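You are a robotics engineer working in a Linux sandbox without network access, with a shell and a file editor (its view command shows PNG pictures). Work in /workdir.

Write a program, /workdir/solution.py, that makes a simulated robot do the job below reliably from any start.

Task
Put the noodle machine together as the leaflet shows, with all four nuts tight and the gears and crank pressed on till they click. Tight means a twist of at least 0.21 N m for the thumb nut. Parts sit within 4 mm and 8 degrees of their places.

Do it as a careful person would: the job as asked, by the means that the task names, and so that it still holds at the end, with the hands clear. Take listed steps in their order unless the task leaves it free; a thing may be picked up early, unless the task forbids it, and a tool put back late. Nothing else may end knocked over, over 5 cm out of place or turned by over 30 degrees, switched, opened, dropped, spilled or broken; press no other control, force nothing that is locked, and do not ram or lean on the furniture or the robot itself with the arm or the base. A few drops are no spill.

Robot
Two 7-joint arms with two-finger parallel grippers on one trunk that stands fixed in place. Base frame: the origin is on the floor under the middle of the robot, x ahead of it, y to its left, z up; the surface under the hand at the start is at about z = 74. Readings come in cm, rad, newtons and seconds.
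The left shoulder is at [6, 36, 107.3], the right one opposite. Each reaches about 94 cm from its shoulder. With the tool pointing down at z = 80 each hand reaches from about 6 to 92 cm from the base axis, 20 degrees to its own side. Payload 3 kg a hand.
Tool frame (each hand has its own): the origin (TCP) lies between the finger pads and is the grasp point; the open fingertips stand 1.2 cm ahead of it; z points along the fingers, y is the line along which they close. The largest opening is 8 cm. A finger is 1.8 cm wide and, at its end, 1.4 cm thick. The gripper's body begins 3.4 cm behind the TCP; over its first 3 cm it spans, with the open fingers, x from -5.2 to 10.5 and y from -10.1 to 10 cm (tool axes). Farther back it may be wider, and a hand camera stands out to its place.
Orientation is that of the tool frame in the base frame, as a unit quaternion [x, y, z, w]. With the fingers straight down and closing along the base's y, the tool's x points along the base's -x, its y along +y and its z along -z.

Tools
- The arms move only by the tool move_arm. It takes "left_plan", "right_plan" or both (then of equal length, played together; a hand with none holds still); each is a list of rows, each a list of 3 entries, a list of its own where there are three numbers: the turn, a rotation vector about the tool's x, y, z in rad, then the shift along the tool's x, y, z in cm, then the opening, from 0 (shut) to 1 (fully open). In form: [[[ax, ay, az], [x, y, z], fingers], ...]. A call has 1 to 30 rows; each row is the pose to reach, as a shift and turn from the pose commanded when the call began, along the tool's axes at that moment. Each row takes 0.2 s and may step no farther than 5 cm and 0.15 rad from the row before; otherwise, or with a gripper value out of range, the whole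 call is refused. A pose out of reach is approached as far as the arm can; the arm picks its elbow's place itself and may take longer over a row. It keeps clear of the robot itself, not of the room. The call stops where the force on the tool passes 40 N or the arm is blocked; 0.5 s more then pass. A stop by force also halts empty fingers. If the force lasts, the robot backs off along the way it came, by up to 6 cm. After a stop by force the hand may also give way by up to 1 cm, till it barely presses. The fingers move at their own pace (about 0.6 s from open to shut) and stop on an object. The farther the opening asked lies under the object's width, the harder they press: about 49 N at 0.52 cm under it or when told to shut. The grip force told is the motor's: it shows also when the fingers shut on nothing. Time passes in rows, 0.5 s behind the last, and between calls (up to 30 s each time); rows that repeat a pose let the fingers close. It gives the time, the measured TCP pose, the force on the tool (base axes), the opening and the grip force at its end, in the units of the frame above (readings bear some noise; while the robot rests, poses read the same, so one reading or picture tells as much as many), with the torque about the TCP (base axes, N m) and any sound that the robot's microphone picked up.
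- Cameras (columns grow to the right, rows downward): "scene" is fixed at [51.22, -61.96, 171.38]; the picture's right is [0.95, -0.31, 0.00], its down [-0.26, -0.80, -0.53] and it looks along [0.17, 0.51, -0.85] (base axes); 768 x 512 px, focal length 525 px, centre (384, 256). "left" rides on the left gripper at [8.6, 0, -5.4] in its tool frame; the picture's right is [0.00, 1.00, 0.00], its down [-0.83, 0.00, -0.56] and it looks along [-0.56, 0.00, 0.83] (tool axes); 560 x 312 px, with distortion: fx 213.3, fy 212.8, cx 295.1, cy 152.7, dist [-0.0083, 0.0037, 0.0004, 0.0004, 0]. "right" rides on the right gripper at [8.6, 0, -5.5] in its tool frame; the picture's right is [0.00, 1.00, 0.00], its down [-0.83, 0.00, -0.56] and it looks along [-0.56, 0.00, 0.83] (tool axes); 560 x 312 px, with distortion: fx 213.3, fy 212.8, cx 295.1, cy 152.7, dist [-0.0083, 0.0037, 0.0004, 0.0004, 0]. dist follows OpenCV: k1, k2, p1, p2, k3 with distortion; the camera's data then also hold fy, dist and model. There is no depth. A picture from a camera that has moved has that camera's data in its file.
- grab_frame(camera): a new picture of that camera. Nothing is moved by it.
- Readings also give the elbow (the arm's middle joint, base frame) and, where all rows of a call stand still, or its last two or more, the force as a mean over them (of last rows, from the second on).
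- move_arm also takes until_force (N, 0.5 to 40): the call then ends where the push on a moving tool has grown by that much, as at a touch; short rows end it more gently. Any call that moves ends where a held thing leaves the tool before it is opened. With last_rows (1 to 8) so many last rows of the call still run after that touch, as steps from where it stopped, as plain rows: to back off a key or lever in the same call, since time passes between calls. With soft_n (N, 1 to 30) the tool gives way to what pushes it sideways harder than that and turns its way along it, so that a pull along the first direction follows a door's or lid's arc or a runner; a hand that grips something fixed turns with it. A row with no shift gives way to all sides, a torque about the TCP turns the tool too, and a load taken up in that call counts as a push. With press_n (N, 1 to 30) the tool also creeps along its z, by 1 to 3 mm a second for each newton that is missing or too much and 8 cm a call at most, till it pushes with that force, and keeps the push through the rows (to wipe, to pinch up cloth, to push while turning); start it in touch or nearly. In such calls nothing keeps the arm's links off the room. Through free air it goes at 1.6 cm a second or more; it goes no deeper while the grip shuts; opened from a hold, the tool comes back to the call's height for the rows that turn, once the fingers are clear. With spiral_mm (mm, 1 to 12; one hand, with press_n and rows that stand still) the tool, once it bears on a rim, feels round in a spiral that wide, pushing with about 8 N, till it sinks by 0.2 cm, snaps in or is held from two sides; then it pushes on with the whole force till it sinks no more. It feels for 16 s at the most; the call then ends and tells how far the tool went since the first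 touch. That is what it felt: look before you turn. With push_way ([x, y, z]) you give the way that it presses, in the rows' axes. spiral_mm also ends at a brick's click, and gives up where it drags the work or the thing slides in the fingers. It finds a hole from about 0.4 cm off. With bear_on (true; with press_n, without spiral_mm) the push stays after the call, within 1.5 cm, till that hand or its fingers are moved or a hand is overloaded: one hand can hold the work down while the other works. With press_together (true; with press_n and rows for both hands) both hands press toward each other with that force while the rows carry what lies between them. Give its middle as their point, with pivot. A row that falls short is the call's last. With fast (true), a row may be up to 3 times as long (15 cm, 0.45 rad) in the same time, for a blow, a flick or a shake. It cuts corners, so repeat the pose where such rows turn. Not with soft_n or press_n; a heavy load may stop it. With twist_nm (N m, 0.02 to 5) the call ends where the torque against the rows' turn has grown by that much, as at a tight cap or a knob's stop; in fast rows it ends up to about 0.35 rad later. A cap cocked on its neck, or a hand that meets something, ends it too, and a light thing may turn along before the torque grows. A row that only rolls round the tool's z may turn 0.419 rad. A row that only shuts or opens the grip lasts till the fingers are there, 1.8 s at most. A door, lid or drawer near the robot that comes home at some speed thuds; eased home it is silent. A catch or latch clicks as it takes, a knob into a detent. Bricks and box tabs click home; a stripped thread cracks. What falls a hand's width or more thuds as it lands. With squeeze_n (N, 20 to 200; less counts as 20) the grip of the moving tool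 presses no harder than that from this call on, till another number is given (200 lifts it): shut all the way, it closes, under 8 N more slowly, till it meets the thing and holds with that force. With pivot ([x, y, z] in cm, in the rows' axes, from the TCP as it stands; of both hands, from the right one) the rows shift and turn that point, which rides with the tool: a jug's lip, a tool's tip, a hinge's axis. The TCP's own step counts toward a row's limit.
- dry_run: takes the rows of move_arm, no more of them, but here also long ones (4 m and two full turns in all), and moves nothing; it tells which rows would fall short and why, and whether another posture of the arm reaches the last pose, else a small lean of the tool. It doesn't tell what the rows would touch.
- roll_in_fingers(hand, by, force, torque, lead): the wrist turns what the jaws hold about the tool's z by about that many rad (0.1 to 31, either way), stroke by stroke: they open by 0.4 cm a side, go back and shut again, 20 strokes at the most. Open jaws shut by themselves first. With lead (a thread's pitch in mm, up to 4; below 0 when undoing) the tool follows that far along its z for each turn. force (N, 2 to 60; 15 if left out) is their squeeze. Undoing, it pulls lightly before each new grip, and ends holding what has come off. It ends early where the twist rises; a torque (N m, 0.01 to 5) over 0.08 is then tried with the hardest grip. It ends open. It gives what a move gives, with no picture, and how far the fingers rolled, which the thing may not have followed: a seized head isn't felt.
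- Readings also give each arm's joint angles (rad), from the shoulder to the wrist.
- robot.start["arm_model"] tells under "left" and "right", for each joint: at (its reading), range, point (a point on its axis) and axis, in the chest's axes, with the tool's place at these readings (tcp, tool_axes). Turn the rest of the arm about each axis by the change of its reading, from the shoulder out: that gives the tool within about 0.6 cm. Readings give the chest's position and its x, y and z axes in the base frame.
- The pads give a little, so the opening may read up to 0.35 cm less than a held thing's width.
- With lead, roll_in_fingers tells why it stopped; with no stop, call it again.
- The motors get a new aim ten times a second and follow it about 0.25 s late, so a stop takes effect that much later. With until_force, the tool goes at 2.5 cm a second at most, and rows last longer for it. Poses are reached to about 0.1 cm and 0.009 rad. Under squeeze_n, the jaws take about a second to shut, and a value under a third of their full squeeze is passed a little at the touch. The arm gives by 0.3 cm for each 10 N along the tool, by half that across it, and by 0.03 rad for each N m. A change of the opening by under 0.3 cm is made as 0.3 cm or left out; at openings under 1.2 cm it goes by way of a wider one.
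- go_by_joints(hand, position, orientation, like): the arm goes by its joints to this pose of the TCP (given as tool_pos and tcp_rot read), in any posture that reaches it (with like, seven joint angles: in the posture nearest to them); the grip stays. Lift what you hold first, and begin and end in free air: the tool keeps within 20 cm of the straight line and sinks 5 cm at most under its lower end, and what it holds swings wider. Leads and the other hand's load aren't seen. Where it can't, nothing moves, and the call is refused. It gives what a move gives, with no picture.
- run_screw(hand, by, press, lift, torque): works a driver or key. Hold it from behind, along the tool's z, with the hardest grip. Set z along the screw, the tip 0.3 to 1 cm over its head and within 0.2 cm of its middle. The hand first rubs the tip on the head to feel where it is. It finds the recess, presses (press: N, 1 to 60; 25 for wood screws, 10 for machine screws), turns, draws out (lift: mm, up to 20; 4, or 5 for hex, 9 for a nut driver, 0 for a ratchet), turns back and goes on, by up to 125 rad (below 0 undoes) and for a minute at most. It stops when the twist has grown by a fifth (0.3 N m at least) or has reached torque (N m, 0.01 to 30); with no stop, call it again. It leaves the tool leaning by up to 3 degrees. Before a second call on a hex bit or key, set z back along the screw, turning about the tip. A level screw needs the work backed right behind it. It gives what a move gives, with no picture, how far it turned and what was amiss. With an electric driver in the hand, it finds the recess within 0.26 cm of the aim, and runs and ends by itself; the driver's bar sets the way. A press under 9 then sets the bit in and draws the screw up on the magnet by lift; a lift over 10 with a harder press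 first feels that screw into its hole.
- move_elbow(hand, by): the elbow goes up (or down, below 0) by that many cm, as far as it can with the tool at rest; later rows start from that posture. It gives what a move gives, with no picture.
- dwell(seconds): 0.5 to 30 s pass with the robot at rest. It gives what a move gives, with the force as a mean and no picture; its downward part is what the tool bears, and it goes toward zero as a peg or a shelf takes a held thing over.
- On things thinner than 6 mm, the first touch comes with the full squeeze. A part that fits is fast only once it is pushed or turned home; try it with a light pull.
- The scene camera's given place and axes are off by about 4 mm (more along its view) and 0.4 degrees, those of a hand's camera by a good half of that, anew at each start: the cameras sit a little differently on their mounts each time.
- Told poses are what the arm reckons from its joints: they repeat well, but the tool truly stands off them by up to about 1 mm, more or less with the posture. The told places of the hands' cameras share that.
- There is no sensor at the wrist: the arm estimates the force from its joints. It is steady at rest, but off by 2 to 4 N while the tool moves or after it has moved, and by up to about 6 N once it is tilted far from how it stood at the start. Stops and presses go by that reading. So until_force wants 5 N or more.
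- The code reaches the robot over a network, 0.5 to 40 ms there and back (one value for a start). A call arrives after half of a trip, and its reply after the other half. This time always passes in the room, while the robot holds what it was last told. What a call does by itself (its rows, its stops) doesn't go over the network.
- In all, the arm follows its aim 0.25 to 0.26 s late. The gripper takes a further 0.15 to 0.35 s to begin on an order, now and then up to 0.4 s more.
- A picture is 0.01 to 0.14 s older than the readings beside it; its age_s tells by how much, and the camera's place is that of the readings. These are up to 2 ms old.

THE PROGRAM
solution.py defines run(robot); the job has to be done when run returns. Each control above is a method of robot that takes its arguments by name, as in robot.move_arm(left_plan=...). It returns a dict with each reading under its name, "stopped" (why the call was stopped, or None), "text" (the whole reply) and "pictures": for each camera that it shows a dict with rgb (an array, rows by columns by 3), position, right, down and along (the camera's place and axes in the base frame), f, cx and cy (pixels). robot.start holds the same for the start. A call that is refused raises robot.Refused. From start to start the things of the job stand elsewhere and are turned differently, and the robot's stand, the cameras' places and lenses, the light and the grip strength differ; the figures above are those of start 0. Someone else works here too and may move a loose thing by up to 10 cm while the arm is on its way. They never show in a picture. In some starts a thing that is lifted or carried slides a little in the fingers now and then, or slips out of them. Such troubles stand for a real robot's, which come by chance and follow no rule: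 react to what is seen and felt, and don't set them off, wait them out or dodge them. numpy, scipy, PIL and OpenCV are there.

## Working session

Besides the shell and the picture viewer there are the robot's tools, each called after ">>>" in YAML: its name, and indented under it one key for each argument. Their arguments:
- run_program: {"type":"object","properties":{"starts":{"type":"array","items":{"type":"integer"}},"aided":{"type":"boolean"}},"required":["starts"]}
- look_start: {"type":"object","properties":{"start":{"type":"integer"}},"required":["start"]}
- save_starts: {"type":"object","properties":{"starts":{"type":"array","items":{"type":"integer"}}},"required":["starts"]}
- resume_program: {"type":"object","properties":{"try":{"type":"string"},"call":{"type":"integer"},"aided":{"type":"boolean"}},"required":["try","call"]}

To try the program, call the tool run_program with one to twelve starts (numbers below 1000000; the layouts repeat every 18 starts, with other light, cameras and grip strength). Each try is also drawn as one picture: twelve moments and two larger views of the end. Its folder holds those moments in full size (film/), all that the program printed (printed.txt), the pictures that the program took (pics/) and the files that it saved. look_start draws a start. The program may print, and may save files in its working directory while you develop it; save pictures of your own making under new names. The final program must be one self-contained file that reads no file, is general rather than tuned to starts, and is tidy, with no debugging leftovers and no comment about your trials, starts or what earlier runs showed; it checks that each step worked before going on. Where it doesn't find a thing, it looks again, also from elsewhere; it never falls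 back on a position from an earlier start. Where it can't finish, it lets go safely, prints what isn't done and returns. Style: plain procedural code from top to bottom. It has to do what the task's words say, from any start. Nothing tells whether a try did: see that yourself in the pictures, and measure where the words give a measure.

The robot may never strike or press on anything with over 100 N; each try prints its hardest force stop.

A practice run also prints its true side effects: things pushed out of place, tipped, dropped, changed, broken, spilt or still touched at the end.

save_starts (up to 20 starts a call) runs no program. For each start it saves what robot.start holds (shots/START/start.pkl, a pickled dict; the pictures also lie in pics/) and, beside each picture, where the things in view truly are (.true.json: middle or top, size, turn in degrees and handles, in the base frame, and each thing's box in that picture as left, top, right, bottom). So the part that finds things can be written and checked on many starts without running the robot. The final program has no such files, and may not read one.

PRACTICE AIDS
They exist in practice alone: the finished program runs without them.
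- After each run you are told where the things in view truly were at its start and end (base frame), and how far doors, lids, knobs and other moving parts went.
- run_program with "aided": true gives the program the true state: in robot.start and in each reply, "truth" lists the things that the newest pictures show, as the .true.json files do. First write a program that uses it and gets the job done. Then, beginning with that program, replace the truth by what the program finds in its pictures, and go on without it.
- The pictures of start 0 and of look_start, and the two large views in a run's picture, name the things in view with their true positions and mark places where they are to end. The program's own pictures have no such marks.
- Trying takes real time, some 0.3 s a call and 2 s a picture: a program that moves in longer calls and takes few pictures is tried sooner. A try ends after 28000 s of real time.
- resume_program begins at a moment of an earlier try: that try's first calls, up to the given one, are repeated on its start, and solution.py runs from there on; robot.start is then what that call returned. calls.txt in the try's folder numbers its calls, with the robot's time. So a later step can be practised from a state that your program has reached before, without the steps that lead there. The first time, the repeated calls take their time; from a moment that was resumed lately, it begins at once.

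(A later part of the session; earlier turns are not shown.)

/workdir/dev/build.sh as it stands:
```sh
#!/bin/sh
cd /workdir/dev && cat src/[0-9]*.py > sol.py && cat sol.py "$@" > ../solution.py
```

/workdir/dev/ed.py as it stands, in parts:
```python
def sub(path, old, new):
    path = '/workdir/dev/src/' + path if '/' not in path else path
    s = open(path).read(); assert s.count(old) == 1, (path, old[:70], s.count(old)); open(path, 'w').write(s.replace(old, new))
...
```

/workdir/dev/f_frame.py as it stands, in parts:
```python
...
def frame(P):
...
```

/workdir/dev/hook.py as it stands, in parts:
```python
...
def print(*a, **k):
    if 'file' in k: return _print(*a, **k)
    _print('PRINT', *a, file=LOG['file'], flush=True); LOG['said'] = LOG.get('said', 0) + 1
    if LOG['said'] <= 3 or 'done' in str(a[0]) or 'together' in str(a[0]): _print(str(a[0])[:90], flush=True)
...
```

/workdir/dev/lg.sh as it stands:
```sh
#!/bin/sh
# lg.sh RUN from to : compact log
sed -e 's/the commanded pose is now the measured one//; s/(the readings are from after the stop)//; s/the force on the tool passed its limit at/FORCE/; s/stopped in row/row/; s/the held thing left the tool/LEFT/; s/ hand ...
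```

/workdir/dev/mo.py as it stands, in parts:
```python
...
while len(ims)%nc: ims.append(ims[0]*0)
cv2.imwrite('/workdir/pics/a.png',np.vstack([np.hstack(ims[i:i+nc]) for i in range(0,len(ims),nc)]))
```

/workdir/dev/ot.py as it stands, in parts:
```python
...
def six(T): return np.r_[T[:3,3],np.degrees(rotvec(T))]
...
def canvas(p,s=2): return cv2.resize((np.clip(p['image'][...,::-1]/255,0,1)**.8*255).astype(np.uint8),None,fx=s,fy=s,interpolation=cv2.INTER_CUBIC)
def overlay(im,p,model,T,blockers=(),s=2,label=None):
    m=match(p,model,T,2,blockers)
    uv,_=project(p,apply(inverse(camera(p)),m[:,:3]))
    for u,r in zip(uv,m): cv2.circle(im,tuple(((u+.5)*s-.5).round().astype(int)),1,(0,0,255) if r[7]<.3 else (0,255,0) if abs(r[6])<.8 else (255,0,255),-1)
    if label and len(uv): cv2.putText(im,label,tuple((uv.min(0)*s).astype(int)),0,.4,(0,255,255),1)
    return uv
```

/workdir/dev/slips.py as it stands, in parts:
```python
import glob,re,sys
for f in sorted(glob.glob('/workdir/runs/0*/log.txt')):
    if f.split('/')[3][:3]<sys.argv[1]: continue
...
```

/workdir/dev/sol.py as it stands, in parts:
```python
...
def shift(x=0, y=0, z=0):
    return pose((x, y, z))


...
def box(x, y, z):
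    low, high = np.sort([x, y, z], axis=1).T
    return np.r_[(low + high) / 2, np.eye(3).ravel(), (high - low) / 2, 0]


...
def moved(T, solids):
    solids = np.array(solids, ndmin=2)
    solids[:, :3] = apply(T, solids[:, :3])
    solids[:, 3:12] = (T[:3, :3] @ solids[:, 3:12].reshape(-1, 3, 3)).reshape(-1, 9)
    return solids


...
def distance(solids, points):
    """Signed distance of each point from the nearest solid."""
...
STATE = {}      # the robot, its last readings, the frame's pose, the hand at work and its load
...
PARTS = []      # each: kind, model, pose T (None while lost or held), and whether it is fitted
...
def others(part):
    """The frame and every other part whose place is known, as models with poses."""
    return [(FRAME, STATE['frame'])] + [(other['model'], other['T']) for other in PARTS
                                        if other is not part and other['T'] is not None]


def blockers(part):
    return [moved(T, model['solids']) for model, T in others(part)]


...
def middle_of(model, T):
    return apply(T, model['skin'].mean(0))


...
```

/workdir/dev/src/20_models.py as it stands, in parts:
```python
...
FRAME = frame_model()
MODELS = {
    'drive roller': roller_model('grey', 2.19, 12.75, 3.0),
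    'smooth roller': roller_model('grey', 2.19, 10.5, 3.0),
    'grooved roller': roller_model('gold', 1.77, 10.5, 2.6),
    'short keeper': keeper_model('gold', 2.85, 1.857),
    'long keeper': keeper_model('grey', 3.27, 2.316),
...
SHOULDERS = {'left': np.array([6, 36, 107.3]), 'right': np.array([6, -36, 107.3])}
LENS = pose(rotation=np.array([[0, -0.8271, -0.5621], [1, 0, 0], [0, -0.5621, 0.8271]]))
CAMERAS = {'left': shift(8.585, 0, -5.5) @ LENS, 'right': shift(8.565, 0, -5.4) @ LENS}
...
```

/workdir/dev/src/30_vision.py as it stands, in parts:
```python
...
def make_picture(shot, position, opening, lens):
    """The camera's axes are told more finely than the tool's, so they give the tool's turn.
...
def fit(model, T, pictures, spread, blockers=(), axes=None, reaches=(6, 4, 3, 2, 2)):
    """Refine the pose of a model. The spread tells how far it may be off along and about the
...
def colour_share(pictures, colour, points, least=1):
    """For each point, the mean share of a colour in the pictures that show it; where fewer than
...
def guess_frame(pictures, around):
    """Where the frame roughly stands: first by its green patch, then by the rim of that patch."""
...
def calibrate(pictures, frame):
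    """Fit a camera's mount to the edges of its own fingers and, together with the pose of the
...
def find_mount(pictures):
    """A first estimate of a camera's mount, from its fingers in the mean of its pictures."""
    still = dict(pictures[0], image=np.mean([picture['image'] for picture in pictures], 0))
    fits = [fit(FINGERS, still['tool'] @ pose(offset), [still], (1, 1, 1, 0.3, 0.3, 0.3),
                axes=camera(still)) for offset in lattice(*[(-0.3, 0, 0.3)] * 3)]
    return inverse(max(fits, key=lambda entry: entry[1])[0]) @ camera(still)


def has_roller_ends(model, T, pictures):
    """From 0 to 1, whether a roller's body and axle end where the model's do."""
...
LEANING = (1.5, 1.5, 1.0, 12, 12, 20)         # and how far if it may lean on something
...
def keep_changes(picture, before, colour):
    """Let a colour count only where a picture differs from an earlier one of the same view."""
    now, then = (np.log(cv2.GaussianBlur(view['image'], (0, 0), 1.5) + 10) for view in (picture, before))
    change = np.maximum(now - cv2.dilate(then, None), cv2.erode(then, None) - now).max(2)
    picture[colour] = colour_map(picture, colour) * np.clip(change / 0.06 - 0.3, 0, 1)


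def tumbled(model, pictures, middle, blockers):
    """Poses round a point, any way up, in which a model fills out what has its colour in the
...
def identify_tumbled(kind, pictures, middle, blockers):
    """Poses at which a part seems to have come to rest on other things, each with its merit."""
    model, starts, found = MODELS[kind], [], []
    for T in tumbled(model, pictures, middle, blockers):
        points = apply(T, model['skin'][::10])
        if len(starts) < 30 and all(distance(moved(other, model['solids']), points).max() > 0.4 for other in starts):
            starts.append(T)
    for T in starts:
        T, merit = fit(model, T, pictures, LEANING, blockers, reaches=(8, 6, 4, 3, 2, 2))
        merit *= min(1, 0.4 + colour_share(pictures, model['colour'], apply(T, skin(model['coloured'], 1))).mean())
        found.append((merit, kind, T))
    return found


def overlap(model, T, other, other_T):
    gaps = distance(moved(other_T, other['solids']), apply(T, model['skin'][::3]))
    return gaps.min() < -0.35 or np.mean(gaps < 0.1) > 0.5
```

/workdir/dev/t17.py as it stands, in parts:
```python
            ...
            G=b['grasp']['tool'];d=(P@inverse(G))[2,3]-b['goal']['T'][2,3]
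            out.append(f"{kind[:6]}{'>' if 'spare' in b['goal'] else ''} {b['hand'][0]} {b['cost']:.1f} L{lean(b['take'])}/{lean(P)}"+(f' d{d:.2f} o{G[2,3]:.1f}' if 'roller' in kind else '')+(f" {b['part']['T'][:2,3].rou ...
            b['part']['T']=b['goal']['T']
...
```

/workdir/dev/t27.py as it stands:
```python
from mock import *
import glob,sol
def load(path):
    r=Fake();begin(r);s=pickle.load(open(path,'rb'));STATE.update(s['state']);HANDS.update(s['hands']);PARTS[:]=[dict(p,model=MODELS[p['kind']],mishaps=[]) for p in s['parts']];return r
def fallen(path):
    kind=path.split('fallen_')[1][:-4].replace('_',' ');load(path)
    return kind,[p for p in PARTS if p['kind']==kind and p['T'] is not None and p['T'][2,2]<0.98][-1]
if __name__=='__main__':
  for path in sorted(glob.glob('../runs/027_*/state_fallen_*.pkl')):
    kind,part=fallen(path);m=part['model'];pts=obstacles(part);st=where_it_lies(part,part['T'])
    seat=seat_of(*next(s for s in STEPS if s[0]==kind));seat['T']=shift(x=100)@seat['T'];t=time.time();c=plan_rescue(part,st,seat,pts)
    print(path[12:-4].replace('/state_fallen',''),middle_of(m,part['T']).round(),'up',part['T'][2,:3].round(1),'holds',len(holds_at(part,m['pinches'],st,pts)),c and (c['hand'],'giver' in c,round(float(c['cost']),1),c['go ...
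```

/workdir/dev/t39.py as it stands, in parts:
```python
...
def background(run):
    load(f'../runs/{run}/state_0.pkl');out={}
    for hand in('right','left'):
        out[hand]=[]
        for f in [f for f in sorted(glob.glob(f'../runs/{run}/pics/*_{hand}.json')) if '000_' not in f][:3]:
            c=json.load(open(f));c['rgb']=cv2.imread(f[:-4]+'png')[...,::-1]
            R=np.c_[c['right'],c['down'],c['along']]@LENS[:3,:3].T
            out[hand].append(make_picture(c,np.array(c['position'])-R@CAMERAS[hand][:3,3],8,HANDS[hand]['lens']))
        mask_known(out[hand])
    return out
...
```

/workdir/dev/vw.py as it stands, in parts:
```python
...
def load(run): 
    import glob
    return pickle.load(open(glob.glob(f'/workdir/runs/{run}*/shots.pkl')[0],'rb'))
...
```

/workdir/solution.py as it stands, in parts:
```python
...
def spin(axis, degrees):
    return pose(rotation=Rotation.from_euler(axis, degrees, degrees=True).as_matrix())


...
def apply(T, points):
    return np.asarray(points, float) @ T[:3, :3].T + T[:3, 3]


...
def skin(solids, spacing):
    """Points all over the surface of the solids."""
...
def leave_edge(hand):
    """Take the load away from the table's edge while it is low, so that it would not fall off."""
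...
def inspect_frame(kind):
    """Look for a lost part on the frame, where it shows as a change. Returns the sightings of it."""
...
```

```bash
cd /workdir/dev; cat > rp.py <<'E'
"""pictures of a plain run, from its pics folder"""
from ot import *
import glob,sol
def shot(run,k):
    f=glob.glob(f'/workdir/runs/{run}/pics/{k:03d}_*.png')[0];c=json.load(open(f[:-3]+'json'));c['rgb']=cv2.imread(f)[...,::-1];return f.split('_')[-1][:-4],c
def pic(run,k,lenses,opening=8):
    h,c=shot(run,k);R=Rotation.from_matrix(np.c_[c['right'],c['down'],c['along']]).as_matrix()@LENS[:3,:3].T
    return make_picture(c,np.array(c['position'])-R@np.array([8.6,0,-5.4 if h=='left' else -5.5]),opening,lenses[h])
def survey_of(run):
    lenses={h:dict(mount=CAMERAS[h]) for h in SHOULDERS};ks=sorted(int(f.split('/')[-1][:3]) for f in glob.glob(f'/workdir/runs/{run}/pics/*.png'))[3:]
    for h,kk in (('right',ks[:9]),('left',ks[9:18])):
        views=[pic(run,k,lenses) for k in kk];lenses[h]['mount']=find_mount(views[:4]);frame,m=calibrate(views,guess_frame([views[0],views[3]],shift(70,0,74)))
    return lenses,frame
if __name__=='__main__':
    run='035_start101';lenses,frame=survey_of(run);print(six(frame))
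    ps=[pic(run,k,lenses) for k in (73,75,78)];t=time.time()
    bl=[moved(frame,FRAME['solids']),box((55,83),(9,32),(74,80))[None]]
    f=identify_tumbled('drive roller',ps,frame[:3,3],bl);print(time.time()-t)
    for m,k,T in f: print(round(m,2),T[:3,3].round(1),T[:3,2].round(2))
E
OMP_NUM_THREADS=1 python3 rp.py
```

```text
[69.62 -3.06 74.02  0.    0.04 -0.01]
2.091322183609009
0.32 [77.3 -2.8 82.5] [ 0.   -0.94 -0.35]
0.31 [77.2 -2.8 82.8] [-0.09 -0.96 -0.25]
0.26 [78.2 -2.6 81.5] [ 0.   -0.96 -0.27]
0.32 [77.3 -2.9 82.6] [0.01 0.94 0.34]
0.32 [77.2 -3.  82.6] [-0.05 -0.95 -0.3 ]
0.34 [76.9 -3.  83.2] [-0.05 -0.95 -0.31]
0.3 [77.1 -3.3 83. ] [0.21 0.97 0.13]
0.28 [77.6 -3.4 82.4] [0.24 0.96 0.11]
0.31 [77.4 -3.  82.4] [0.03 0.95 0.32]
0.25 [78.1 -2.9 81.5] [-0.03  0.95  0.33]
0.33 [76.9 -3.  83.2] [-0.05 -0.95 -0.31]
0.21 [79.2 -3.  79.9] [0.06 0.98 0.16]
0.34 [76.8 -3.  83.3] [-0.05 -0.95 -0.3 ]
0.21 [77.   0.7 84.5] [ 0.58  0.25 -0.78]
0.21 [76.8 -2.4 83.5] [ 0.44  0.81 -0.38]
0.3 [77.3 -2.7 82.6] [-0.09 -0.97 -0.24]
0.22 [76.7 -2.7 83.5] [ 0.45  0.78 -0.44]
0.3 [77.1 -2.9 83.1] [-0.01  0.93  0.36]
0.25 [78.1 -3.4 81.2] [ 0.09 -0.88 -0.48]
0.18 [76.4 -1.8 84.6] [ 0.41  0.73 -0.54]
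0.25 [78.4 -2.9 81.1] [-0.07  0.94  0.33]
0.3 [76.8 -3.3 83.2] [-0.02 -0.93 -0.36]
0.2 [77.  -2.4 83.4] [ 0.34 -0.27 -0.9 ]
0.23 [76.3 -2.8 84. ] [ 0.36 -0.48 -0.8 ]
0.28 [77.1 -3.4 82.6] [ 0.18 -0.8  -0.58]
0.28 [76.9 -2.9 83. ] [-0.23 -0.97  0.02]
0.21 [76.7 -3.3 83.8] [ 0.23 -0.57 -0.79]
0.24 [75.2 -3.9 85.5] [-0.18  0.75  0.63]
0.32 [77.3 -2.9 82.5] [0.01 0.94 0.34]
0.21 [76.4 -0.7 85.2] [ 0.46  0.27 -0.85]
```

```bash
cd /workdir/dev; python3 - <<'E'
from ed import *
sub('30_vision.py','''        merit *= min(1, 0.4 + colour_share(pictures, model['colour'], apply(T, skin(model['coloured'], 1))).mean())
        found.append((merit, kind, T))
''','''        merit *= min(1, 0.4 + colour_share(pictures, model['colour'], apply(T, skin(model['coloured'], 1))).mean())
        if 'roller' in kind:
            T = T @ spin('z', np.degrees(np.arctan2(-T[2, 0], T[2, 1])))
            merit *= has_roller_ends(model, T, pictures)
        found.append((merit, kind, T))
''')
E
sh build.sh hook.py u10.py; python3 -c "import ast;ast.parse(open('../solution.py').read())"
```

```text
(no output)
```

>>> run_program:
  starts: [110,111,112,113,114,118]
  aided: true

```text
start 110: the program ran to its end; ended at 275 s after 141 calls; force stops 0; side effects: none; picture: runs/036_start110/film.png
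truly, at the start (base frame, cm): grooved roller middle [58.9, 24.5, 76.6], turned 5.0 degrees; grooved roller middle [65.6, 25.2, 76.6], turned 5.0 degrees; smooth roller middle [72.4, 25.8, 77.0], turned 5.0 degrees; long drive roller middle [79.3, 25.3, 77.0], turned 5.0 degrees; short keeper middle [57.6, -17.2, 75.9], turned -60.0 degrees; short keeper middle [60.8, -30.7, 75.9], turned -93.0 degrees; long keeper middle [60.5, -25.4, 75.9], turned -103.0 degrees; long keeper middle [59.7, -35.7, 75.9], turned -81.0 degrees; top strap middle [87.4, 20.4, 75.6], turned -94.0 degrees; top strap middle [92.0, 20.1, 75.6], turned -94.0 degrees; feed chute middle [86.8, -20.3, 75.2], turned -64.0 degrees; thumb nut middle [65.7, -18.2, 74.8], turned -93.0 degrees; thumb nut middle [73.9, -26.2, 74.8], turned -90.0 degrees; thumb nut middle [69.1, -29.5, 74.8], turned -75.0 degrees; thumb nut middle [68.1, -43.1, 74.8], turned -99.0 degrees; small gear middle [73.7, -19.3, 75.1], turned -70.0 degrees
truly, at the end (base frame, cm): grooved roller middle [58.9, 24.5, 76.6], turned 5.0 degrees; grooved roller middle [65.6, 25.2, 76.6], turned 5.0 degrees; smooth roller middle [71.2, -3.9, 81.5], turned 180.0 degrees; long drive roller middle [75.8, -4.9, 81.5], turned 0.0 degrees; short keeper middle [57.6, -17.2, 75.9], turned -60.0 degrees; short keeper middle [60.8, -30.7, 75.9], turned -93.0 degrees; long keeper middle [60.5, -25.4, 75.9], turned -103.0 degrees; long keeper middle [59.7, -35.7, 75.9], turned -81.0 degrees; top strap middle [87.4, 20.4, 75.6], turned -94.0 degrees; top strap middle [92.0, 20.1, 75.6], turned -94.0 degrees; feed chute middle [86.8, -20.3, 75.2], turned -64.0 degrees; thumb nut middle [65.7, -18.2, 74.8], turned -93.0 degrees; thumb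 nut middle [73.9, -26.2, 74.8], turned -90.0 degrees; thumb nut middle [69.1, -29.5, 74.8], turned -75.0 degrees; thumb nut middle [68.1, -43.1, 74.8], turned -99.0 degrees; small gear middle [73.7, -19.3, 75.1], turned -70.0 degrees
smooth roller: dev drop
a smooth roller is not to be found
a smooth roller is not to be found
not done: fit a grooved roller, fit a grooved roller, fit a short keeper, fit a long keepe

start 111: the program ran to its end; ended at 1757 s after 830 calls; force stops 0; side effects: none; picture: runs/036_start111/film.png
truly, at the start (base frame, cm): grooved roller middle [58.5, 28.3, 76.6], turned -14.0 degrees; grooved roller middle [65.1, 26.6, 76.6], turned -14.0 degrees; smooth roller middle [71.7, 24.9, 77.0], turned -14.0 degrees; long drive roller middle [78.0, 22.2, 77.0], turned -14.0 degrees; short keeper middle [58.9, -17.1, 75.9], turned -85.0 degrees; short keeper middle [61.2, -30.1, 75.9], turned -71.0 degrees; long keeper middle [57.5, -22.5, 75.9], turned -84.0 degrees; long keeper middle [60.2, -36.7, 75.9], turned -108.0 degrees; top strap middle [88.4, 17.2, 75.6], turned -77.0 degrees; top strap middle [92.9, 18.3, 75.6], turned -77.0 degrees; feed chute middle [90.8, -21.6, 75.2], turned -79.0 degrees; thumb nut middle [65.5, -20.3, 74.8], turned -122.0 degrees; thumb nut middle [75.2, -25.1, 74.8], turned -60.0 degrees; thumb nut middle [69.6, -37.5, 74.8], turned -86.0 degrees; thumb nut middle [70.3, -43.2, 74.8], turned -69.0 degrees; small gear middle [81.1, -17.4, 75.1], turned -112.0 degrees
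truly, at the end (base frame, cm): grooved roller middle [63.0, -3.9, 81.5], turned 180.0 degrees; grooved roller middle [66.6, -4.1, 81.5], turned 0.0 degrees; smooth roller middle [71.2, -3.8, 81.5], turned 0.0 degrees; long drive roller middle [75.8, -4.9, 81.5], turned 0.0 degrees; short keeper middle [64.8, 4.5, 84.0], turned 90.0 degrees; short keeper middle [66.6, -7.8, 84.3], turned 180.0 degrees; long keeper middle [73.5, 4.4, 84.0], turned 90.0 degrees; long keeper middle [73.5, -10.5, 84.0], turned -89.0 degrees; top strap middle [69.6, 4.4, 86.3], turned 0.0 degrees; top strap middle [69.6, -10.5, 86.3], turned -180.0 degrees; feed chute middle [90.8, -21.6, 75.2], turned -79.0 degrees; thumb nut middle [60.3, 4.5, 88.1], turned -107.0 degrees; thumb nut middle [78.9, 4.5, 88.1], turned -61.0 degrees; thumb nut middle [60.3, -10.5, 88.1], turned -7.0 degrees; thumb nut middle [78.9, -10.5, 88.1], turned -41.0 degrees; small gear middle [81.1, -17.4, 75.1], turned -112.0 degrees
grooved roller: dev drop
short keeper: dev drop
long keeper: stopped in row 5 (right hand): the held thing left the tool; the commanded po
not done: fit a red gear, fit a black gear, fit a small gear, fit a small gear, fit a cran

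start 112: the program ran to its end; ended at 338 s after 171 calls; force stops 0; side effects: none; picture: runs/036_start112/film.png
truly, at the start (base frame, cm): grooved roller middle [58.4, 25.4, 76.6], turned 8.0 degrees; grooved roller middle [65.1, 26.4, 76.6], turned 8.0 degrees; smooth roller middle [71.9, 27.4, 77.0], turned 8.0 degrees; long drive roller middle [78.7, 27.3, 77.0], turned 8.0 degrees; short keeper middle [57.7, -18.6, 75.9], turned -83.0 degrees; short keeper middle [60.9, -31.5, 75.9], turned -78.0 degrees; long keeper middle [59.1, -24.6, 75.9], turned -104.0 degrees; long keeper middle [59.2, -36.4, 75.9], turned -89.0 degrees; top strap middle [87.0, 19.8, 75.6], turned -95.0 degrees; top strap middle [91.6, 19.4, 75.6], turned -95.0 degrees; feed chute middle [91.8, -26.6, 75.2], turned -55.0 degrees; thumb nut middle [66.9, -17.3, 74.8], turned -87.0 degrees; thumb nut middle [74.0, -26.7, 74.8], turned -110.0 degrees; thumb nut middle [67.3, -31.4, 74.8], turned -91.0 degrees; thumb nut middle [61.6, -43.2, 74.8], turned -108.0 degrees; small gear middle [73.1, -17.1, 75.1], turned -83.0 degrees
truly, at the end (base frame, cm): grooved roller middle [58.4, 25.4, 76.6], turned 8.0 degrees; grooved roller middle [65.1, 26.4, 76.6], turned 8.0 degrees; smooth roller middle [70.3, -2.5, 81.9], turned 83.0 degrees; long drive roller middle [75.8, -5.0, 81.5], turned 0.0 degrees; short keeper middle [57.7, -18.6, 75.9], turned -83.0 degrees; short keeper middle [60.9, -31.5, 75.9], turned -78.0 degrees; long keeper middle [59.1, -24.6, 75.9], turned -104.0 degrees; long keeper middle [59.2, -36.4, 75.9], turned -89.0 degrees; top strap middle [87.0, 19.8, 75.6], turned -95.0 degrees; top strap middle [91.6, 19.4, 75.6], turned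 -95.0 degrees; feed chute middle [91.8, -26.6, 75.2], turned -55.0 degrees; thumb nut middle [66.9, -17.3, 74.8], turned -87.0 degrees; thumb nut middle [74.0, -26.7, 74.8], turned -110.0 degrees; thumb nut middle [67.3, -31.4, 74.8], turned -91.0 degrees; thumb nut middle [61.6, -43.2, 74.8], turned -108.0 degrees; small gear middle [73.1, -17.1, 75.1], turned -83.0 degrees
smooth roller: dev drop
a smooth roller is not to be found
a smooth roller is not to be found
not done: fit a grooved roller, fit a grooved roller, fit a short keeper, fit a long keepe

start 113: the program ran to its end; ended at 421 s after 206 calls; force stops 0; side effects: none; picture: runs/036_start113/film.png
truly, at the start (base frame, cm): grooved roller middle [59.0, 25.7, 76.6], turned 8.0 degrees; grooved roller middle [65.7, 26.6, 76.6], turned 8.0 degrees; smooth roller middle [72.4, 27.5, 77.0], turned 8.0 degrees; long drive roller middle [79.3, 27.4, 77.0], turned 8.0 degrees; short keeper middle [56.6, -18.8, 75.9], turned -87.0 degrees; short keeper middle [57.7, -29.6, 75.9], turned -84.0 degrees; long keeper middle [58.2, -24.0, 75.9], turned -87.0 degrees; long keeper middle [60.7, -35.4, 75.9], turned -116.0 degrees; top strap middle [88.3, 20.9, 75.6], turned -103.0 degrees; top strap middle [92.8, 19.9, 75.6], turned -103.0 degrees; feed chute middle [82.3, -31.8, 75.2], turned -95.0 degrees; thumb nut middle [64.1, -16.6, 74.8], turned -73.0 degrees; thumb nut middle [72.1, -25.7, 74.8], turned -101.0 degrees; thumb nut middle [67.2, -30.1, 74.8], turned -90.0 degrees; thumb nut middle [67.0, -41.9, 74.8], turned -101.0 degrees; small gear middle [74.6, -19.7, 75.1], turned -108.0 degrees
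truly, at the end (base frame, cm): grooved roller middle [66.7, -4.0, 81.5], turned 180.0 degrees; grooved roller middle [63.0, -3.9, 81.5], turned 180.0 degrees; smooth roller middle [71.2, -3.9, 81.5], turned 0.0 degrees; long drive roller middle [75.8, -5.0, 81.5], turned 0.0 degrees; short keeper middle [56.6, -18.8, 75.9], turned -87.0 degrees; short keeper middle [57.7, -29.6, 75.9], turned -84.0 degrees; long keeper middle [58.2, -24.0, 75.9], turned -87.0 degrees; long keeper middle [60.7, -35.4, 75.9], turned -116.0 degrees; top strap middle [88.3, 20.9, 75.6], turned -103.0 degrees; top strap middle [92.8, 19.9, 75.6], turned -103.0 degrees; feed chute middle [82.3, -31.8, 75.2], turned -95.0 degrees; thumb nut middle [64.1, -16.6, 74.8], turned -73.0 degrees; thumb nut middle [72.1, -25.7, 74.8], turned -101.0 degrees; thumb nut middle [67.2, -30.1, 74.8], turned -90.0 degrees; thumb nut middle [67.0, -41.9, 74.8], turned -101.0 degrees; small gear middle [74.6, -19.7, 75.1], turned -108.0 degrees
smooth roller: dev drop
grooved roller: dev drop
a grooved roller is not to be found
not done: fit a short keeper, fit a long keeper, fit a short keeper, fit a long keeper, fi

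start 114: the program ran to its end; ended at 415 s after 191 calls; force stops 0; side effects: none; picture: runs/036_start114/film.png
truly, at the start (base frame, cm): grooved roller middle [57.2, 30.2, 76.6], turned -1.0 degrees; grooved roller middle [64.0, 30.0, 76.6], turned -1.0 degrees; smooth roller middle [70.8, 29.9, 77.0], turned -1.0 degrees; long drive roller middle [77.5, 28.7, 77.0], turned -1.0 degrees; short keeper middle [59.5, -17.9, 75.9], turned -77.0 degrees; short keeper middle [60.8, -28.2, 75.9], turned -74.0 degrees; long keeper middle [60.6, -23.0, 75.9], turned -91.0 degrees; long keeper middle [57.3, -34.1, 75.9], turned -90.0 degrees; top strap middle [85.9, 16.6, 75.6], turned -81.0 degrees; top strap middle [90.5, 17.3, 75.6], turned -81.0 degrees; feed chute middle [89.1, -21.8, 75.2], turned -110.0 degrees; thumb nut middle [69.2, -18.8, 74.8], turned -98.0 degrees; thumb nut middle [69.6, -26.5, 74.8], turned -90.0 degrees; thumb nut middle [67.1, -35.8, 74.8], turned -102.0 degrees; thumb nut middle [69.4, -44.2, 74.8], turned -121.0 degrees; small gear middle [76.8, -20.6, 75.1], turned -98.0 degrees
truly, at the end (base frame, cm): grooved roller middle [64.0, 30.1, 76.6], turned -1.0 degrees; smooth roller middle [71.2, -3.9, 81.5], turned 180.0 degrees; long drive roller middle [75.8, -5.1, 81.5], turned 180.0 degrees; short keeper middle [59.5, -17.9, 75.9], turned -77.0 degrees; short keeper middle [60.8, -28.2, 75.9], turned -74.0 degrees; long keeper middle [60.6, -23.0, 75.9], turned -91.0 degrees; long keeper middle [57.3, -34.1, 75.9], turned -90.0 degrees; top strap middle [85.9, 16.6, 75.6], turned -81.0 degrees; top strap middle [90.5, 17.3, 75.6], turned -81.0 degrees; feed chute middle [89.1, -21.8, 75.2],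 turned -110.0 degrees; thumb nut middle [69.2, -18.8, 74.8], turned -98.0 degrees; thumb nut middle [69.6, -26.5, 74.8], turned -90.0 degrees; thumb nut middle [67.1, -35.8, 74.8], turned -102.0 degrees; thumb nut middle [69.4, -44.2, 74.8], turned -121.0 degrees; small gear middle [76.8, -20.6, 75.1], turned -98.0 degrees; small gear middle [76.3, -27.9, 75.1], turned -83.0 degrees
drive roller: dev drop
smooth roller: dev drop
a smooth roller is not to be found
not done: fit a grooved roller, fit a grooved roller, fit a short keeper, fit a long keepe

start 118: the program ran to its end; ended at 1619 s after 801 calls; force stops 1, the hardest at 40 N; side effects: none; picture: runs/036_start118/film.png
truly, at the start (base frame, cm): grooved roller middle [58.5, 40.3, 76.6], turned -5.0 degrees; grooved roller middle [65.3, 39.7, 76.6], turned -5.0 degrees; smooth roller middle [72.1, 39.1, 77.0], turned -5.0 degrees; long drive roller middle [78.8, 37.4, 77.0], turned -5.0 degrees; short keeper middle [59.4, -6.5, 75.9], turned -98.0 degrees; short keeper middle [57.3, -20.8, 75.9], turned -106.0 degrees; long keeper middle [58.9, -12.8, 75.9], turned -101.0 degrees; long keeper middle [56.8, -27.4, 75.9], turned -86.0 degrees; top strap middle [89.7, 36.0, 75.6], turned -75.0 degrees; top strap middle [94.1, 37.2, 75.6], turned -75.0 degrees; feed chute middle [83.3, -22.5, 75.2], turned -86.0 degrees; thumb nut middle [69.0, -10.8, 74.8], turned -88.0 degrees; thumb nut middle [66.8, -19.6, 74.8], turned -74.0 degrees; thumb nut middle [64.5, -26.1, 74.8], turned -95.0 degrees; thumb nut middle [68.7, -33.8, 74.8], turned -97.0 degrees; small gear middle [79.7, -11.2, 75.1], turned -77.0 degrees
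truly, at the end (base frame, cm): grooved roller middle [73.2, 34.6, 76.6], turned 171.0 degrees; grooved roller middle [66.6, 6.1, 81.5], turned 0.0 degrees; smooth roller middle [71.2, 6.1, 81.5], turned 0.0 degrees; long drive roller middle [75.8, 4.9, 81.5], turned 0.0 degrees; short keeper middle [59.4, -6.5, 75.9], turned -98.0 degrees; short keeper middle [57.3, -20.8, 75.9], turned -106.0 degrees; long keeper middle [58.9, -12.8, 75.9], turned -101.0 degrees; long keeper middle [56.8, -27.4, 75.9], turned -86.0 degrees; top strap middle [89.7, 36.0, 75.6], turned -75.0 degrees; top strap middle [94.1, 37.2, 75.6], turned -75.0 degrees; feed chute middle [83.3, -22.5, 75.2], turned -86.0 degrees; thumb nut middle [69.0, -10.8, 74.8], turned -88.0 degrees; thumb nut middle [66.8, -19.6, 74.8], turned -74.0 degrees; thumb nut middle [64.5, -26.1, 74.8], turned -95.0 degrees; thumb nut middle [68.7, -33.8, 74.8], turned -97.0 degrees; small gear middle [79.7, -11.2, 75.1], turned -77.0 degrees
grooved roller: dev drop
a grooved roller is not to be found
grooved roller: it does not go into its seat
not done: fit a grooved roller, fit a short keeper, fit a long keeper, fit a short keeper,
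```

```bash
cd /workdir/dev; for s in 110 111 112 113 114 118; do echo "--- $s"; sh lg.sh 036_start$s "state 0" zzzz 130 | grep "DROPPED\|GAVE\|spotted\|PRINT\|frame .* p[0-9]*$\|plan" | awk '/ frame /{n++; if(n%8!=1) next} {print}' | grep -A4 "DROPPED\|GAVE" | grep -v "dev drop\|^--" | cut -c1-140; done
```

```text
--- 110
== DROPPED smooth roller at [70.96 -3.13 89.67]
[92 179s] frame smooth roller w 8.01 p7
[92 179s] spotted smooth roller 0.53 [71.27 -3.07 81.5 89.93 -0.06 -0.06] w 8.01 
PRINT a smooth roller is not to be found
== GAVE UP smooth roller [('grooved roller', [58.9, 24.5, 76.6], 90), ('grooved roller', [65.6, 25.2, 76.6], 90), ('smooth roller'
PRINT not done: fit a grooved roller, fit a grooved roller, fit a short keeper, fit a long keeper, fit a short keeper, fit a long 
--- 111
== DROPPED grooved roller at [67.21 4.58 89.85]
[99 201s] frame grooved roller w 8.0 p8
[99 201s] spotted grooved roller 0.51 [66.65 4.67 86.45 90.05 0.08 0.08] w 8.0 
[99 201s] plan grooved roller left 2.4 False True [66.44 -3.09 82.94 110.41 110.29 29.48] w 8.0 
== DROPPED short keeper at [66.44 -7.05 89.71]
[164 344s] frame short keeper w 8.0 p23
[164 344s] spotted short keeper 0.63 [66.82 -6.14 84.22 88.38 3.05 -3.41] w 8.0 
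[164 344s] plan short keeper left 1.9 False True [66.2 4.41 85.42 -0.14 -160.02 0.1] w 8.0 
== GAVE UP short keeper [('short keeper', [64.8, 4.5, 84.0], 0), ('short keeper', [66.8, -8.0, 84.3], 90), ('long keeper', [73.5, 
[217 467s] plan long keeper right 0.6 False True [73.48 -10.58 85.28 0.13 179.98 -0.14] w 8.0 
PRINT long keeper: row 5 (right: LEFT; 
[239 514s] spotted long keeper 0.65 [60.3 -36.55 73.89 -0.05 0.04 162.25] w 7.94 
[239 514s] plan long keeper right 1.0 False True [73.48 -10.58 85.28 0.13 179.98 -0.14] w 7.94 
== DROPPED long keeper at [73.47 -10.55 89.85]
[261 563s] frame long keeper w 8.0 p61
[285 608s] spotted long keeper 0.41 [73.54 -10.75 87.98 -175.37 -0.07 1.] w 8.0 
[285 608s] plan long keeper right 6.4 True False [62. -24. 76.95 -68.88 166.3 0.] w 8.0 
== DROPPED strap at [74.5 -2.22 91.32]
[552 1146s] frame strap w 8.0 p131
[552 1146s] spotted strap 0.68 [75.09 -2.45 84.57 -176.98 31.2 -3.18] w 8.0 
[552 1146s] plan drag strap left [-4.39 -1. 0.] False [92.63 18.19 77.34 165.52 -3.08 68.56] w 8.0 
== DROPPED strap at [68.94 -10.58 91.32]
[581 1215s] frame strap w 7.99 p141
[625 1306s] spotted strap 0.43 [70.82 -9.19 85.23 -2.58 -57.52 -145.49] w 7.99 
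[625 1306s] plan strap left 3.3 False True [68.92 -10.57 87.11 0.11 171.98 -0.14] w 7.99 
--- 112
== DROPPED smooth roller at [71.03 0.59 91.44]
[84 170s] frame smooth roller w 8.0 p5
PRINT a smooth roller is not to be found
[116 231s] frame smooth roller w 8.0 p22
== GAVE UP smooth roller [('grooved roller', [65.1, 26.4, 76.6], 90), ('smooth roller', [70.3, -2.5, 81.9], 131), ('long drive rol
PRINT not done: fit a grooved roller, fit a grooved roller, fit a short keeper, fit a long keeper, fit a short keeper, fit a long 
--- 113
== DROPPED smooth roller at [71.28 4.33 91.58]
[84 172s] frame smooth roller w 8.01 p5
[84 172s] spotted smooth roller 0.57 [71.2 4.27 86.9 90.18 0.35 0.35] w 8.01 
[84 172s] plan smooth roller left 2.1 False True [70.9 -2.9 82.55 107.23 107.36 33.84] w 8.01 
== DROPPED grooved roller at [62.73 -2. 89.63]
[134 279s] frame grooved roller w 7.98 p20
[158 328s] spotted grooved roller 0.33 [62.97 -3.01 81.57 92.94 2.07 1.96] w 7.98 
PRINT a grooved roller is not to be found
== GAVE UP grooved roller [('grooved roller', [66.7, -4.0, 81.5], 90), ('grooved roller', [63.0, -3.9, 81.5], 90), ('smooth roller
PRINT not done: fit a short keeper, fit a long keeper, fit a short keeper, fit a long keeper, fit a strap, fit a strap, fit a nut,
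--- 114
== DROPPED drive roller at [76.45 10.86 91.54]
[69 142s] frame drive roller w 8.0 p2
[109 236s] spotted drive roller 0.55 [76.64 12.86 76.19 81.38 -45.59 -45.58] w 8.0 
[109 236s] plan drive roller left 6.6 False True [75.76 -1.05 81.88 122.07 122. 10.76] w 8.0 
== DROPPED smooth roller at [71.04 -3.07 89.62]
[143 321s] frame smooth roller w 8.0 p32
[143 321s] spotted smooth roller 0.54 [71.24 -2.95 81.48 90.09 -0.01 -0.01] w 8.0 
PRINT a smooth roller is not to be found
== GAVE UP smooth roller [('grooved roller', [57.2, 30.2, 76.6], 90), ('grooved roller', [64.0, 30.1, 76.6], 90), ('smooth roller'
PRINT not done: fit a grooved roller, fit a grooved roller, fit a short keeper, fit a long keeper, fit a short keeper, fit a long 
--- 118
== DROPPED grooved roller at [66.3 6.94 89.97]
[100 204s] frame grooved roller w 7.96 p8
[121 242s] spotted grooved roller 0.38 [66.59 7.04 81.41 90.5 0.06 0.06] w 8.0 
[142 292s] spotted grooved roller 0.64 [58.52 41.1 76.56 90. -3.99 -3.99] w 7.96 
== GAVE UP grooved roller [('grooved roller', [73.2, 34.6, 76.6], 90), ('smooth roller', [71.2, 6.1, 81.5], 90), ('long drive roll
PRINT not done: fit a grooved roller, fit a short keeper, fit a long keeper, fit a short keeper, fit a long keeper, fit a strap, f
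```

```bash
cd /workdir/dev; cat > fr.py <<'E'
"""offline on-frame cases"""
from t27 import *
def cases(pattern='036'):
    out=[]
    for run in sorted(glob.glob(f'../runs/{pattern}_*')):
        ks=[int(m) for m in re.findall(r'\] frame [a-z ]+ w \S+ p(\d+)',re.sub(' +',' ',open(run+'/log.txt').read()))]
        out+=[(run.split('/')[-1],k) for k in ks[::8]]
    return out
def case(run,k):
    load(f'../runs/{run}/state_0.pkl');ds=[pickle.load(open(f'../runs/{run}/dev/{k+i:03d}.pkl','rb')) for i in range(8)]
    PARTS[:]=[dict(p,model=MODELS[p['kind']],mishaps=[]) for p in ds[0]['parts']];kind=ds[0]['text'][6:]
    ps=[dict(d['picture'],image=d['picture']['image'].astype(np.float32)) for d in ds]
    for a,b in zip(ps[:4],ps[4:]): keep_changes(a,b,MODELS[kind]['colour'])
    return kind,ps[:4],[(t['centre'],t['tilt'],t['yaw']) for t in ds[0]['truth'] if t['name'].endswith(kind) and abs(t['centre'][0]-70)<18 and abs(t['centre'][1]-STATE['frame'][1,3])<20]
def show(kind,ps,T):
    row=[]
    for p in ps:
        im=canvas(p,1)
        if T is not None: overlay(im,p,MODELS[kind],T,blockers(None),s=1)
        cue=(p[MODELS[kind]['colour']]*255).astype(np.uint8)[...,None].repeat(3,2)
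        row.append(np.vstack([im[20:290,130:450],cv2.resize(cue[20:290,130:450],(160,135)).repeat(1,0).tolist() and np.hstack([cv2.resize(cue[20:290,130:450],(160,135)),np.zeros((135,160,3),np.uint8)])]))
    return np.hstack(row)
if __name__=='__main__':
    C=cases(sys.argv[2] if len(sys.argv)>2 else '036');rows=[]
    for i in eval(sys.argv[1]):
        if i>=len(C): break
        kind,ps,truth=case(*C[i]);t=time.time();f=sorted(identify_tumbled(kind,ps,STATE['frame'][:3,3],blockers(None)),key=lambda e:-e[0]);m=MODELS[kind]
        print(i,C[i],kind,truth,f'{time.time()-t:.0f}s')
        shown=[]
        for merit,_,T in f:
            if len(shown)<3 and all(distance(moved(o,m['solids']),apply(T,m['skin'][::10])).max()>0.3 for o in shown):
                shown.append(T);print(f"     {merit:.2f} edge {fit(m,T,ps,LEANING,blockers(None),reaches=(2,))[1]:.2f} col {colour_share(ps,m['colour'],apply(T,skin(m['coloured'],1))).mean():.2f}",middle_of(m,T).round(1),T[:3,2].round(2),'overlap' if any(overlap(m,T,*o) for o in others(None)) else '')
        rows.append(show(kind,ps,f[0][2] if f else None))
    cv2.imwrite('/workdir/pics/a.png',np.vstack(rows))
E
sh build.sh; OMP_NUM_THREADS=1 python3 fr.py "range(30)"
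```

```text
0 ('036_start110', 7) smooth roller [([71.2, -3.9, 81.5], 90, 180.0)] 4s
     0.22 edge 0.42 col 0.69 [72.  -3.4 81.7] [-0.03 -1.    0.  ] overlap
     0.19 edge 0.37 col 0.68 [71.9 -3.3 81.6] [-0.07 -1.   -0.02] overlap
     0.18 edge 0.38 col 0.68 [71.9 -3.4 82. ] [-0.08 -1.   -0.03] overlap
1 ('036_start111', 8) grooved roller [([66.7, 3.8, 86.5], 90, 0.0)] 3s
     0.51 edge 0.73 col 0.46 [66.7  4.3 86.5] [ 0. -1. -0.] 
     0.34 edge 0.63 col 0.45 [66.7  4.8 86.5] [ 0. -1.  0.] 
     0.28 edge 0.43 col 0.46 [66.8  4.5 86.7] [ 0.03 -1.    0.05] 
2 ('036_start111', 23) short keeper [([58.9, -17.1, 75.9], 0, -85.0), ([66.8, -8.0, 84.3], 90, 180.0)] 2s
     0.63 edge 0.68 col 0.52 [66.8 -8.3 84.3] [-0.   -1.    0.03] 
     0.42 edge 0.47 col 0.49 [66.9 -8.1 85.1] [ 0.05 -0.73  0.68] 
     0.41 edge 0.45 col 0.54 [66.8 -8.1 84.9] [-0.04 -0.93 -0.36] 
3 ('036_start111', 37) short keeper [([64.8, 4.5, 84.0], 0, 90.0), ([66.8, -8.0, 84.3], 90, 180.0)] 2s
     0.63 edge 0.69 col 0.51 [66.8 -8.4 84.3] [ 0.   -1.    0.03] 
     0.43 edge 0.49 col 0.46 [66.8 -8.7 83.9] [ 0.04 -0.11  0.99] overlap
     0.43 edge 0.46 col 0.52 [66.8 -8.2 84.8] [-0.01 -0.94 -0.35] 
4 ('036_start111', 45) short keeper [([64.8, 4.5, 84.0], 0, 90.0), ([66.8, -8.0, 84.3], 90, 180.0)] 2s
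     0.51 edge 0.57 col 0.53 [66.8 -8.3 84.5] [ 0.01 -0.99  0.14] 
     0.43 edge 0.46 col 0.55 [66.8 -8.2 84.7] [-0.03 -0.94 -0.33] 
     0.38 edge 0.42 col 0.51 [66.8 -8.4 85.2] [ 0.01 -0.89  0.46] 
5 ('036_start111', 61) long keeper [([73.5, 4.4, 84.0], 0, 90.0), ([73.5, -10.5, 84.0], 0, -90.0)] 3s
     0.79 edge 0.79 col 0.63 [ 73.5 -10.6  84.4] [-0.01  0.02  1.  ] overlap
     0.46 edge 0.46 col 0.63 [ 73.4 -10.2  85. ] [-0.01 -0.53  0.85] overlap
     0.46 edge 0.46 col 0.64 [ 73.5 -10.9  85.1] [-0.01  0.87  0.5 ] 
6 ('036_start111', 79) long keeper [([73.5, 4.4, 84.0], 0, 90.0), ([73.5, -10.5, 84.0], 0, -90.0)] 3s
     0.79 edge 0.80 col 0.60 [ 73.5 -10.5  84.4] [-0.01  0.02  1.  ] overlap
     0.54 edge 0.54 col 0.63 [ 73.5 -10.2  84.7] [0.11 0.01 0.99] 
     0.48 edge 0.47 col 0.64 [ 73.5 -10.4  84.7] [0.11 0.3  0.95] overlap
7 ('036_start111', 102) long keeper [([73.5, 4.4, 84.0], 0, 90.0), ([62.9, -16.3, 75.0], 90, 40.0)] 4s
     0.51 edge 0.80 col 0.57 [73.5  4.4 84.4] [-0.02  0.05  1.  ] overlap
     0.43 edge 0.44 col 0.57 [73.6  4.5 85.6] [ 0.02 -0.   -1.  ] overlap
     0.37 edge 0.43 col 0.57 [73.5  3.9 85.2] [-0.02  0.53  0.85] overlap
8 ('036_start111', 131) strap [([75.1, -2.4, 84.2], 2, -20.0)] 4s
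     0.68 edge 0.68 col 0.67 [75.1 -2.5 84.2] [ 0.04 -0.   -1.  ] 
     0.61 edge 0.61 col 0.62 [73.1 -1.7 84.1] [ 0.03 -0.01 -1.  ] 
     0.61 edge 0.61 col 0.64 [73.7 -1.9 84.1] [ 0.04  0.02 -1.  ] 
9 ('036_start111', 141) strap [([75.3, -1.9, 84.2], 2, -14.0), ([70.6, -8.9, 85.6], 94, 21.0)] 4s
     0.48 edge 0.49 col 0.59 [78.8 -2.9 84.3] [-0.01  0.09  1.  ] overlap
     0.44 edge 0.50 col 0.48 [71.6 -8.3 85.6] [ 0.26 -0.87 -0.43] overlap
     0.43 edge 0.48 col 0.56 [74.7 -7.4 84.8] [-0.36  0.93  0.01] overlap
10 ('036_start111', 168) strap [([75.3, -1.9, 84.2], 2, -14.0), ([70.6, -8.9, 85.6], 94, 21.0)] 4s
     0.53 edge 0.57 col 0.56 [70.6 -9.  85.6] [-0.36  0.93  0.01] 
     0.49 edge 0.49 col 0.62 [76.8 -2.2 84.4] [-0.08 -0.48 -0.88] 
     0.46 edge 0.50 col 0.56 [74.3 -7.6 84.9] [ 0.36 -0.93 -0.01] overlap
11 ('036_start111', 189) strap [([75.3, -1.9, 84.2], 2, -14.0), ([69.6, -10.5, 86.2], 175, -180.0)] 4s
     0.69 edge 0.69 col 0.66 [75.3 -2.  84.2] [-0.03  0.02  1.  ] 
     0.62 edge 0.62 col 0.65 [76.8 -2.3 84.2] [ 0.03 -0.02 -1.  ] 
     0.59 edge 0.59 col 0.66 [76.2 -2.2 84.2] [-0.04 -0.01  1.  ] 
12 ('036_start112', 5) smooth roller [([70.3, -2.5, 81.9], 131, 83.0)] 4s
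     0.20 edge 0.44 col 0.57 [70.7 -0.8 83.4] [0.17 0.73 0.66] 
     0.13 edge 0.47 col 0.57 [70.6 -1.2 83.1] [0.17 0.73 0.66] 
     0.13 edge 0.33 col 0.74 [74.4  0.9 82.5] [-0.56  0.29  0.78] overlap
13 ('036_start112', 22) smooth roller [([70.3, -2.5, 81.9], 131, 83.0)] 4s
     0.18 edge 0.44 col 0.57 [70.7 -0.8 83.4] [0.17 0.73 0.67] 
     0.13 edge 0.32 col 0.59 [71.1 -0.9 83. ] [0.01 0.67 0.74] 
     0.13 edge 0.47 col 0.57 [70.6 -1.1 83.1] [0.17 0.73 0.66] 
14 ('036_start112', 39) smooth roller [([70.3, -2.5, 81.9], 131, 83.0)] 4s
     0.17 edge 0.33 col 0.72 [74.6  1.3 82.7] [-0.61  0.22  0.76] overlap
     0.15 edge 0.59 col 0.57 [70.5 -1.5 82.8] [0.17 0.73 0.66] 
     0.14 edge 0.46 col 0.57 [70.7 -0.9 83.3] [0.18 0.73 0.66] 
15 ('036_start113', 5) smooth roller [([71.2, 3.4, 86.9], 90, 1.0)] 5s
     0.57 edge 0.72 col 0.72 [71.2  4.  86.9] [ 0.01 -1.   -0.  ] 
     0.21 edge 0.41 col 0.70 [71.4  4.  87.2] [-0.02 -1.   -0.04] 
     0.17 edge 0.50 col 0.72 [71.2  2.8 86.9] [-0.01  1.    0.  ] 
16 ('036_start113', 20) grooved roller [([66.7, -4.0, 81.5], 90, 180.0), ([63.0, -3.9, 81.5], 90, 180.0)] 3s
     0.35 edge 0.59 col 0.51 [63.  -2.7 81.6] [-0.   -1.    0.01] 
     0.17 edge 0.44 col 0.52 [63.  -4.2 81.7] [ 0.01 -0.99 -0.13] overlap
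     0.15 edge 0.60 col 0.52 [63.  -4.4 81.5] [-0.  1. -0.] overlap
17 ('036_start114', 2) drive roller [([69.9, 12.6, 80.1], 60, 160.0)] 3s
     0.24 edge 0.74 col 0.49 [70.3 13.6 79.6] [-0.34 -0.8   0.49] 
     0.17 edge 0.50 col 0.48 [69.6 12.1 80.5] [ 0.34  0.8  -0.5 ] 
     0.16 edge 0.71 col 0.50 [70.7 14.7 78.9] [ 0.34  0.8  -0.49] 
18 ('036_start114', 32) smooth roller [([71.2, -3.9, 81.5], 90, 180.0)] 3s
     0.55 edge 0.76 col 0.62 [71.2 -3.3 81.5] [-0. -1. -0.] 
     0.17 edge 0.68 col 0.62 [71.3 -2.7 81.5] [ 0.  1. -0.] 
     0.14 edge 0.35 col 0.69 [71.6 -3.2 82.3] [-0.04 -0.99 -0.1 ] 
19 ('036_start118', 8) grooved roller [([66.7, 6.1, 81.5], 90, 0.0)] 3s
     0.39 edge 0.68 col 0.48 [66.6  6.7 81.4] [ 0.   -1.   -0.01] 
     0.30 edge 0.61 col 0.47 [66.6  7.4 81.4] [-0.   -1.    0.01] overlap
     0.20 edge 0.60 col 0.47 [66.6  6.1 81.4] [-0.    1.    0.02] overlap
```

```bash
cd /workdir/dev; OMP_NUM_THREADS=1 python3 fr.py "[0,12,17]" > /dev/null; cp ../pics/a.png ../pics/b.png;  OMP_NUM_THREADS=1 python3 fr.py "[2,5,9]" > /dev/null
```

```text
(no output)
```

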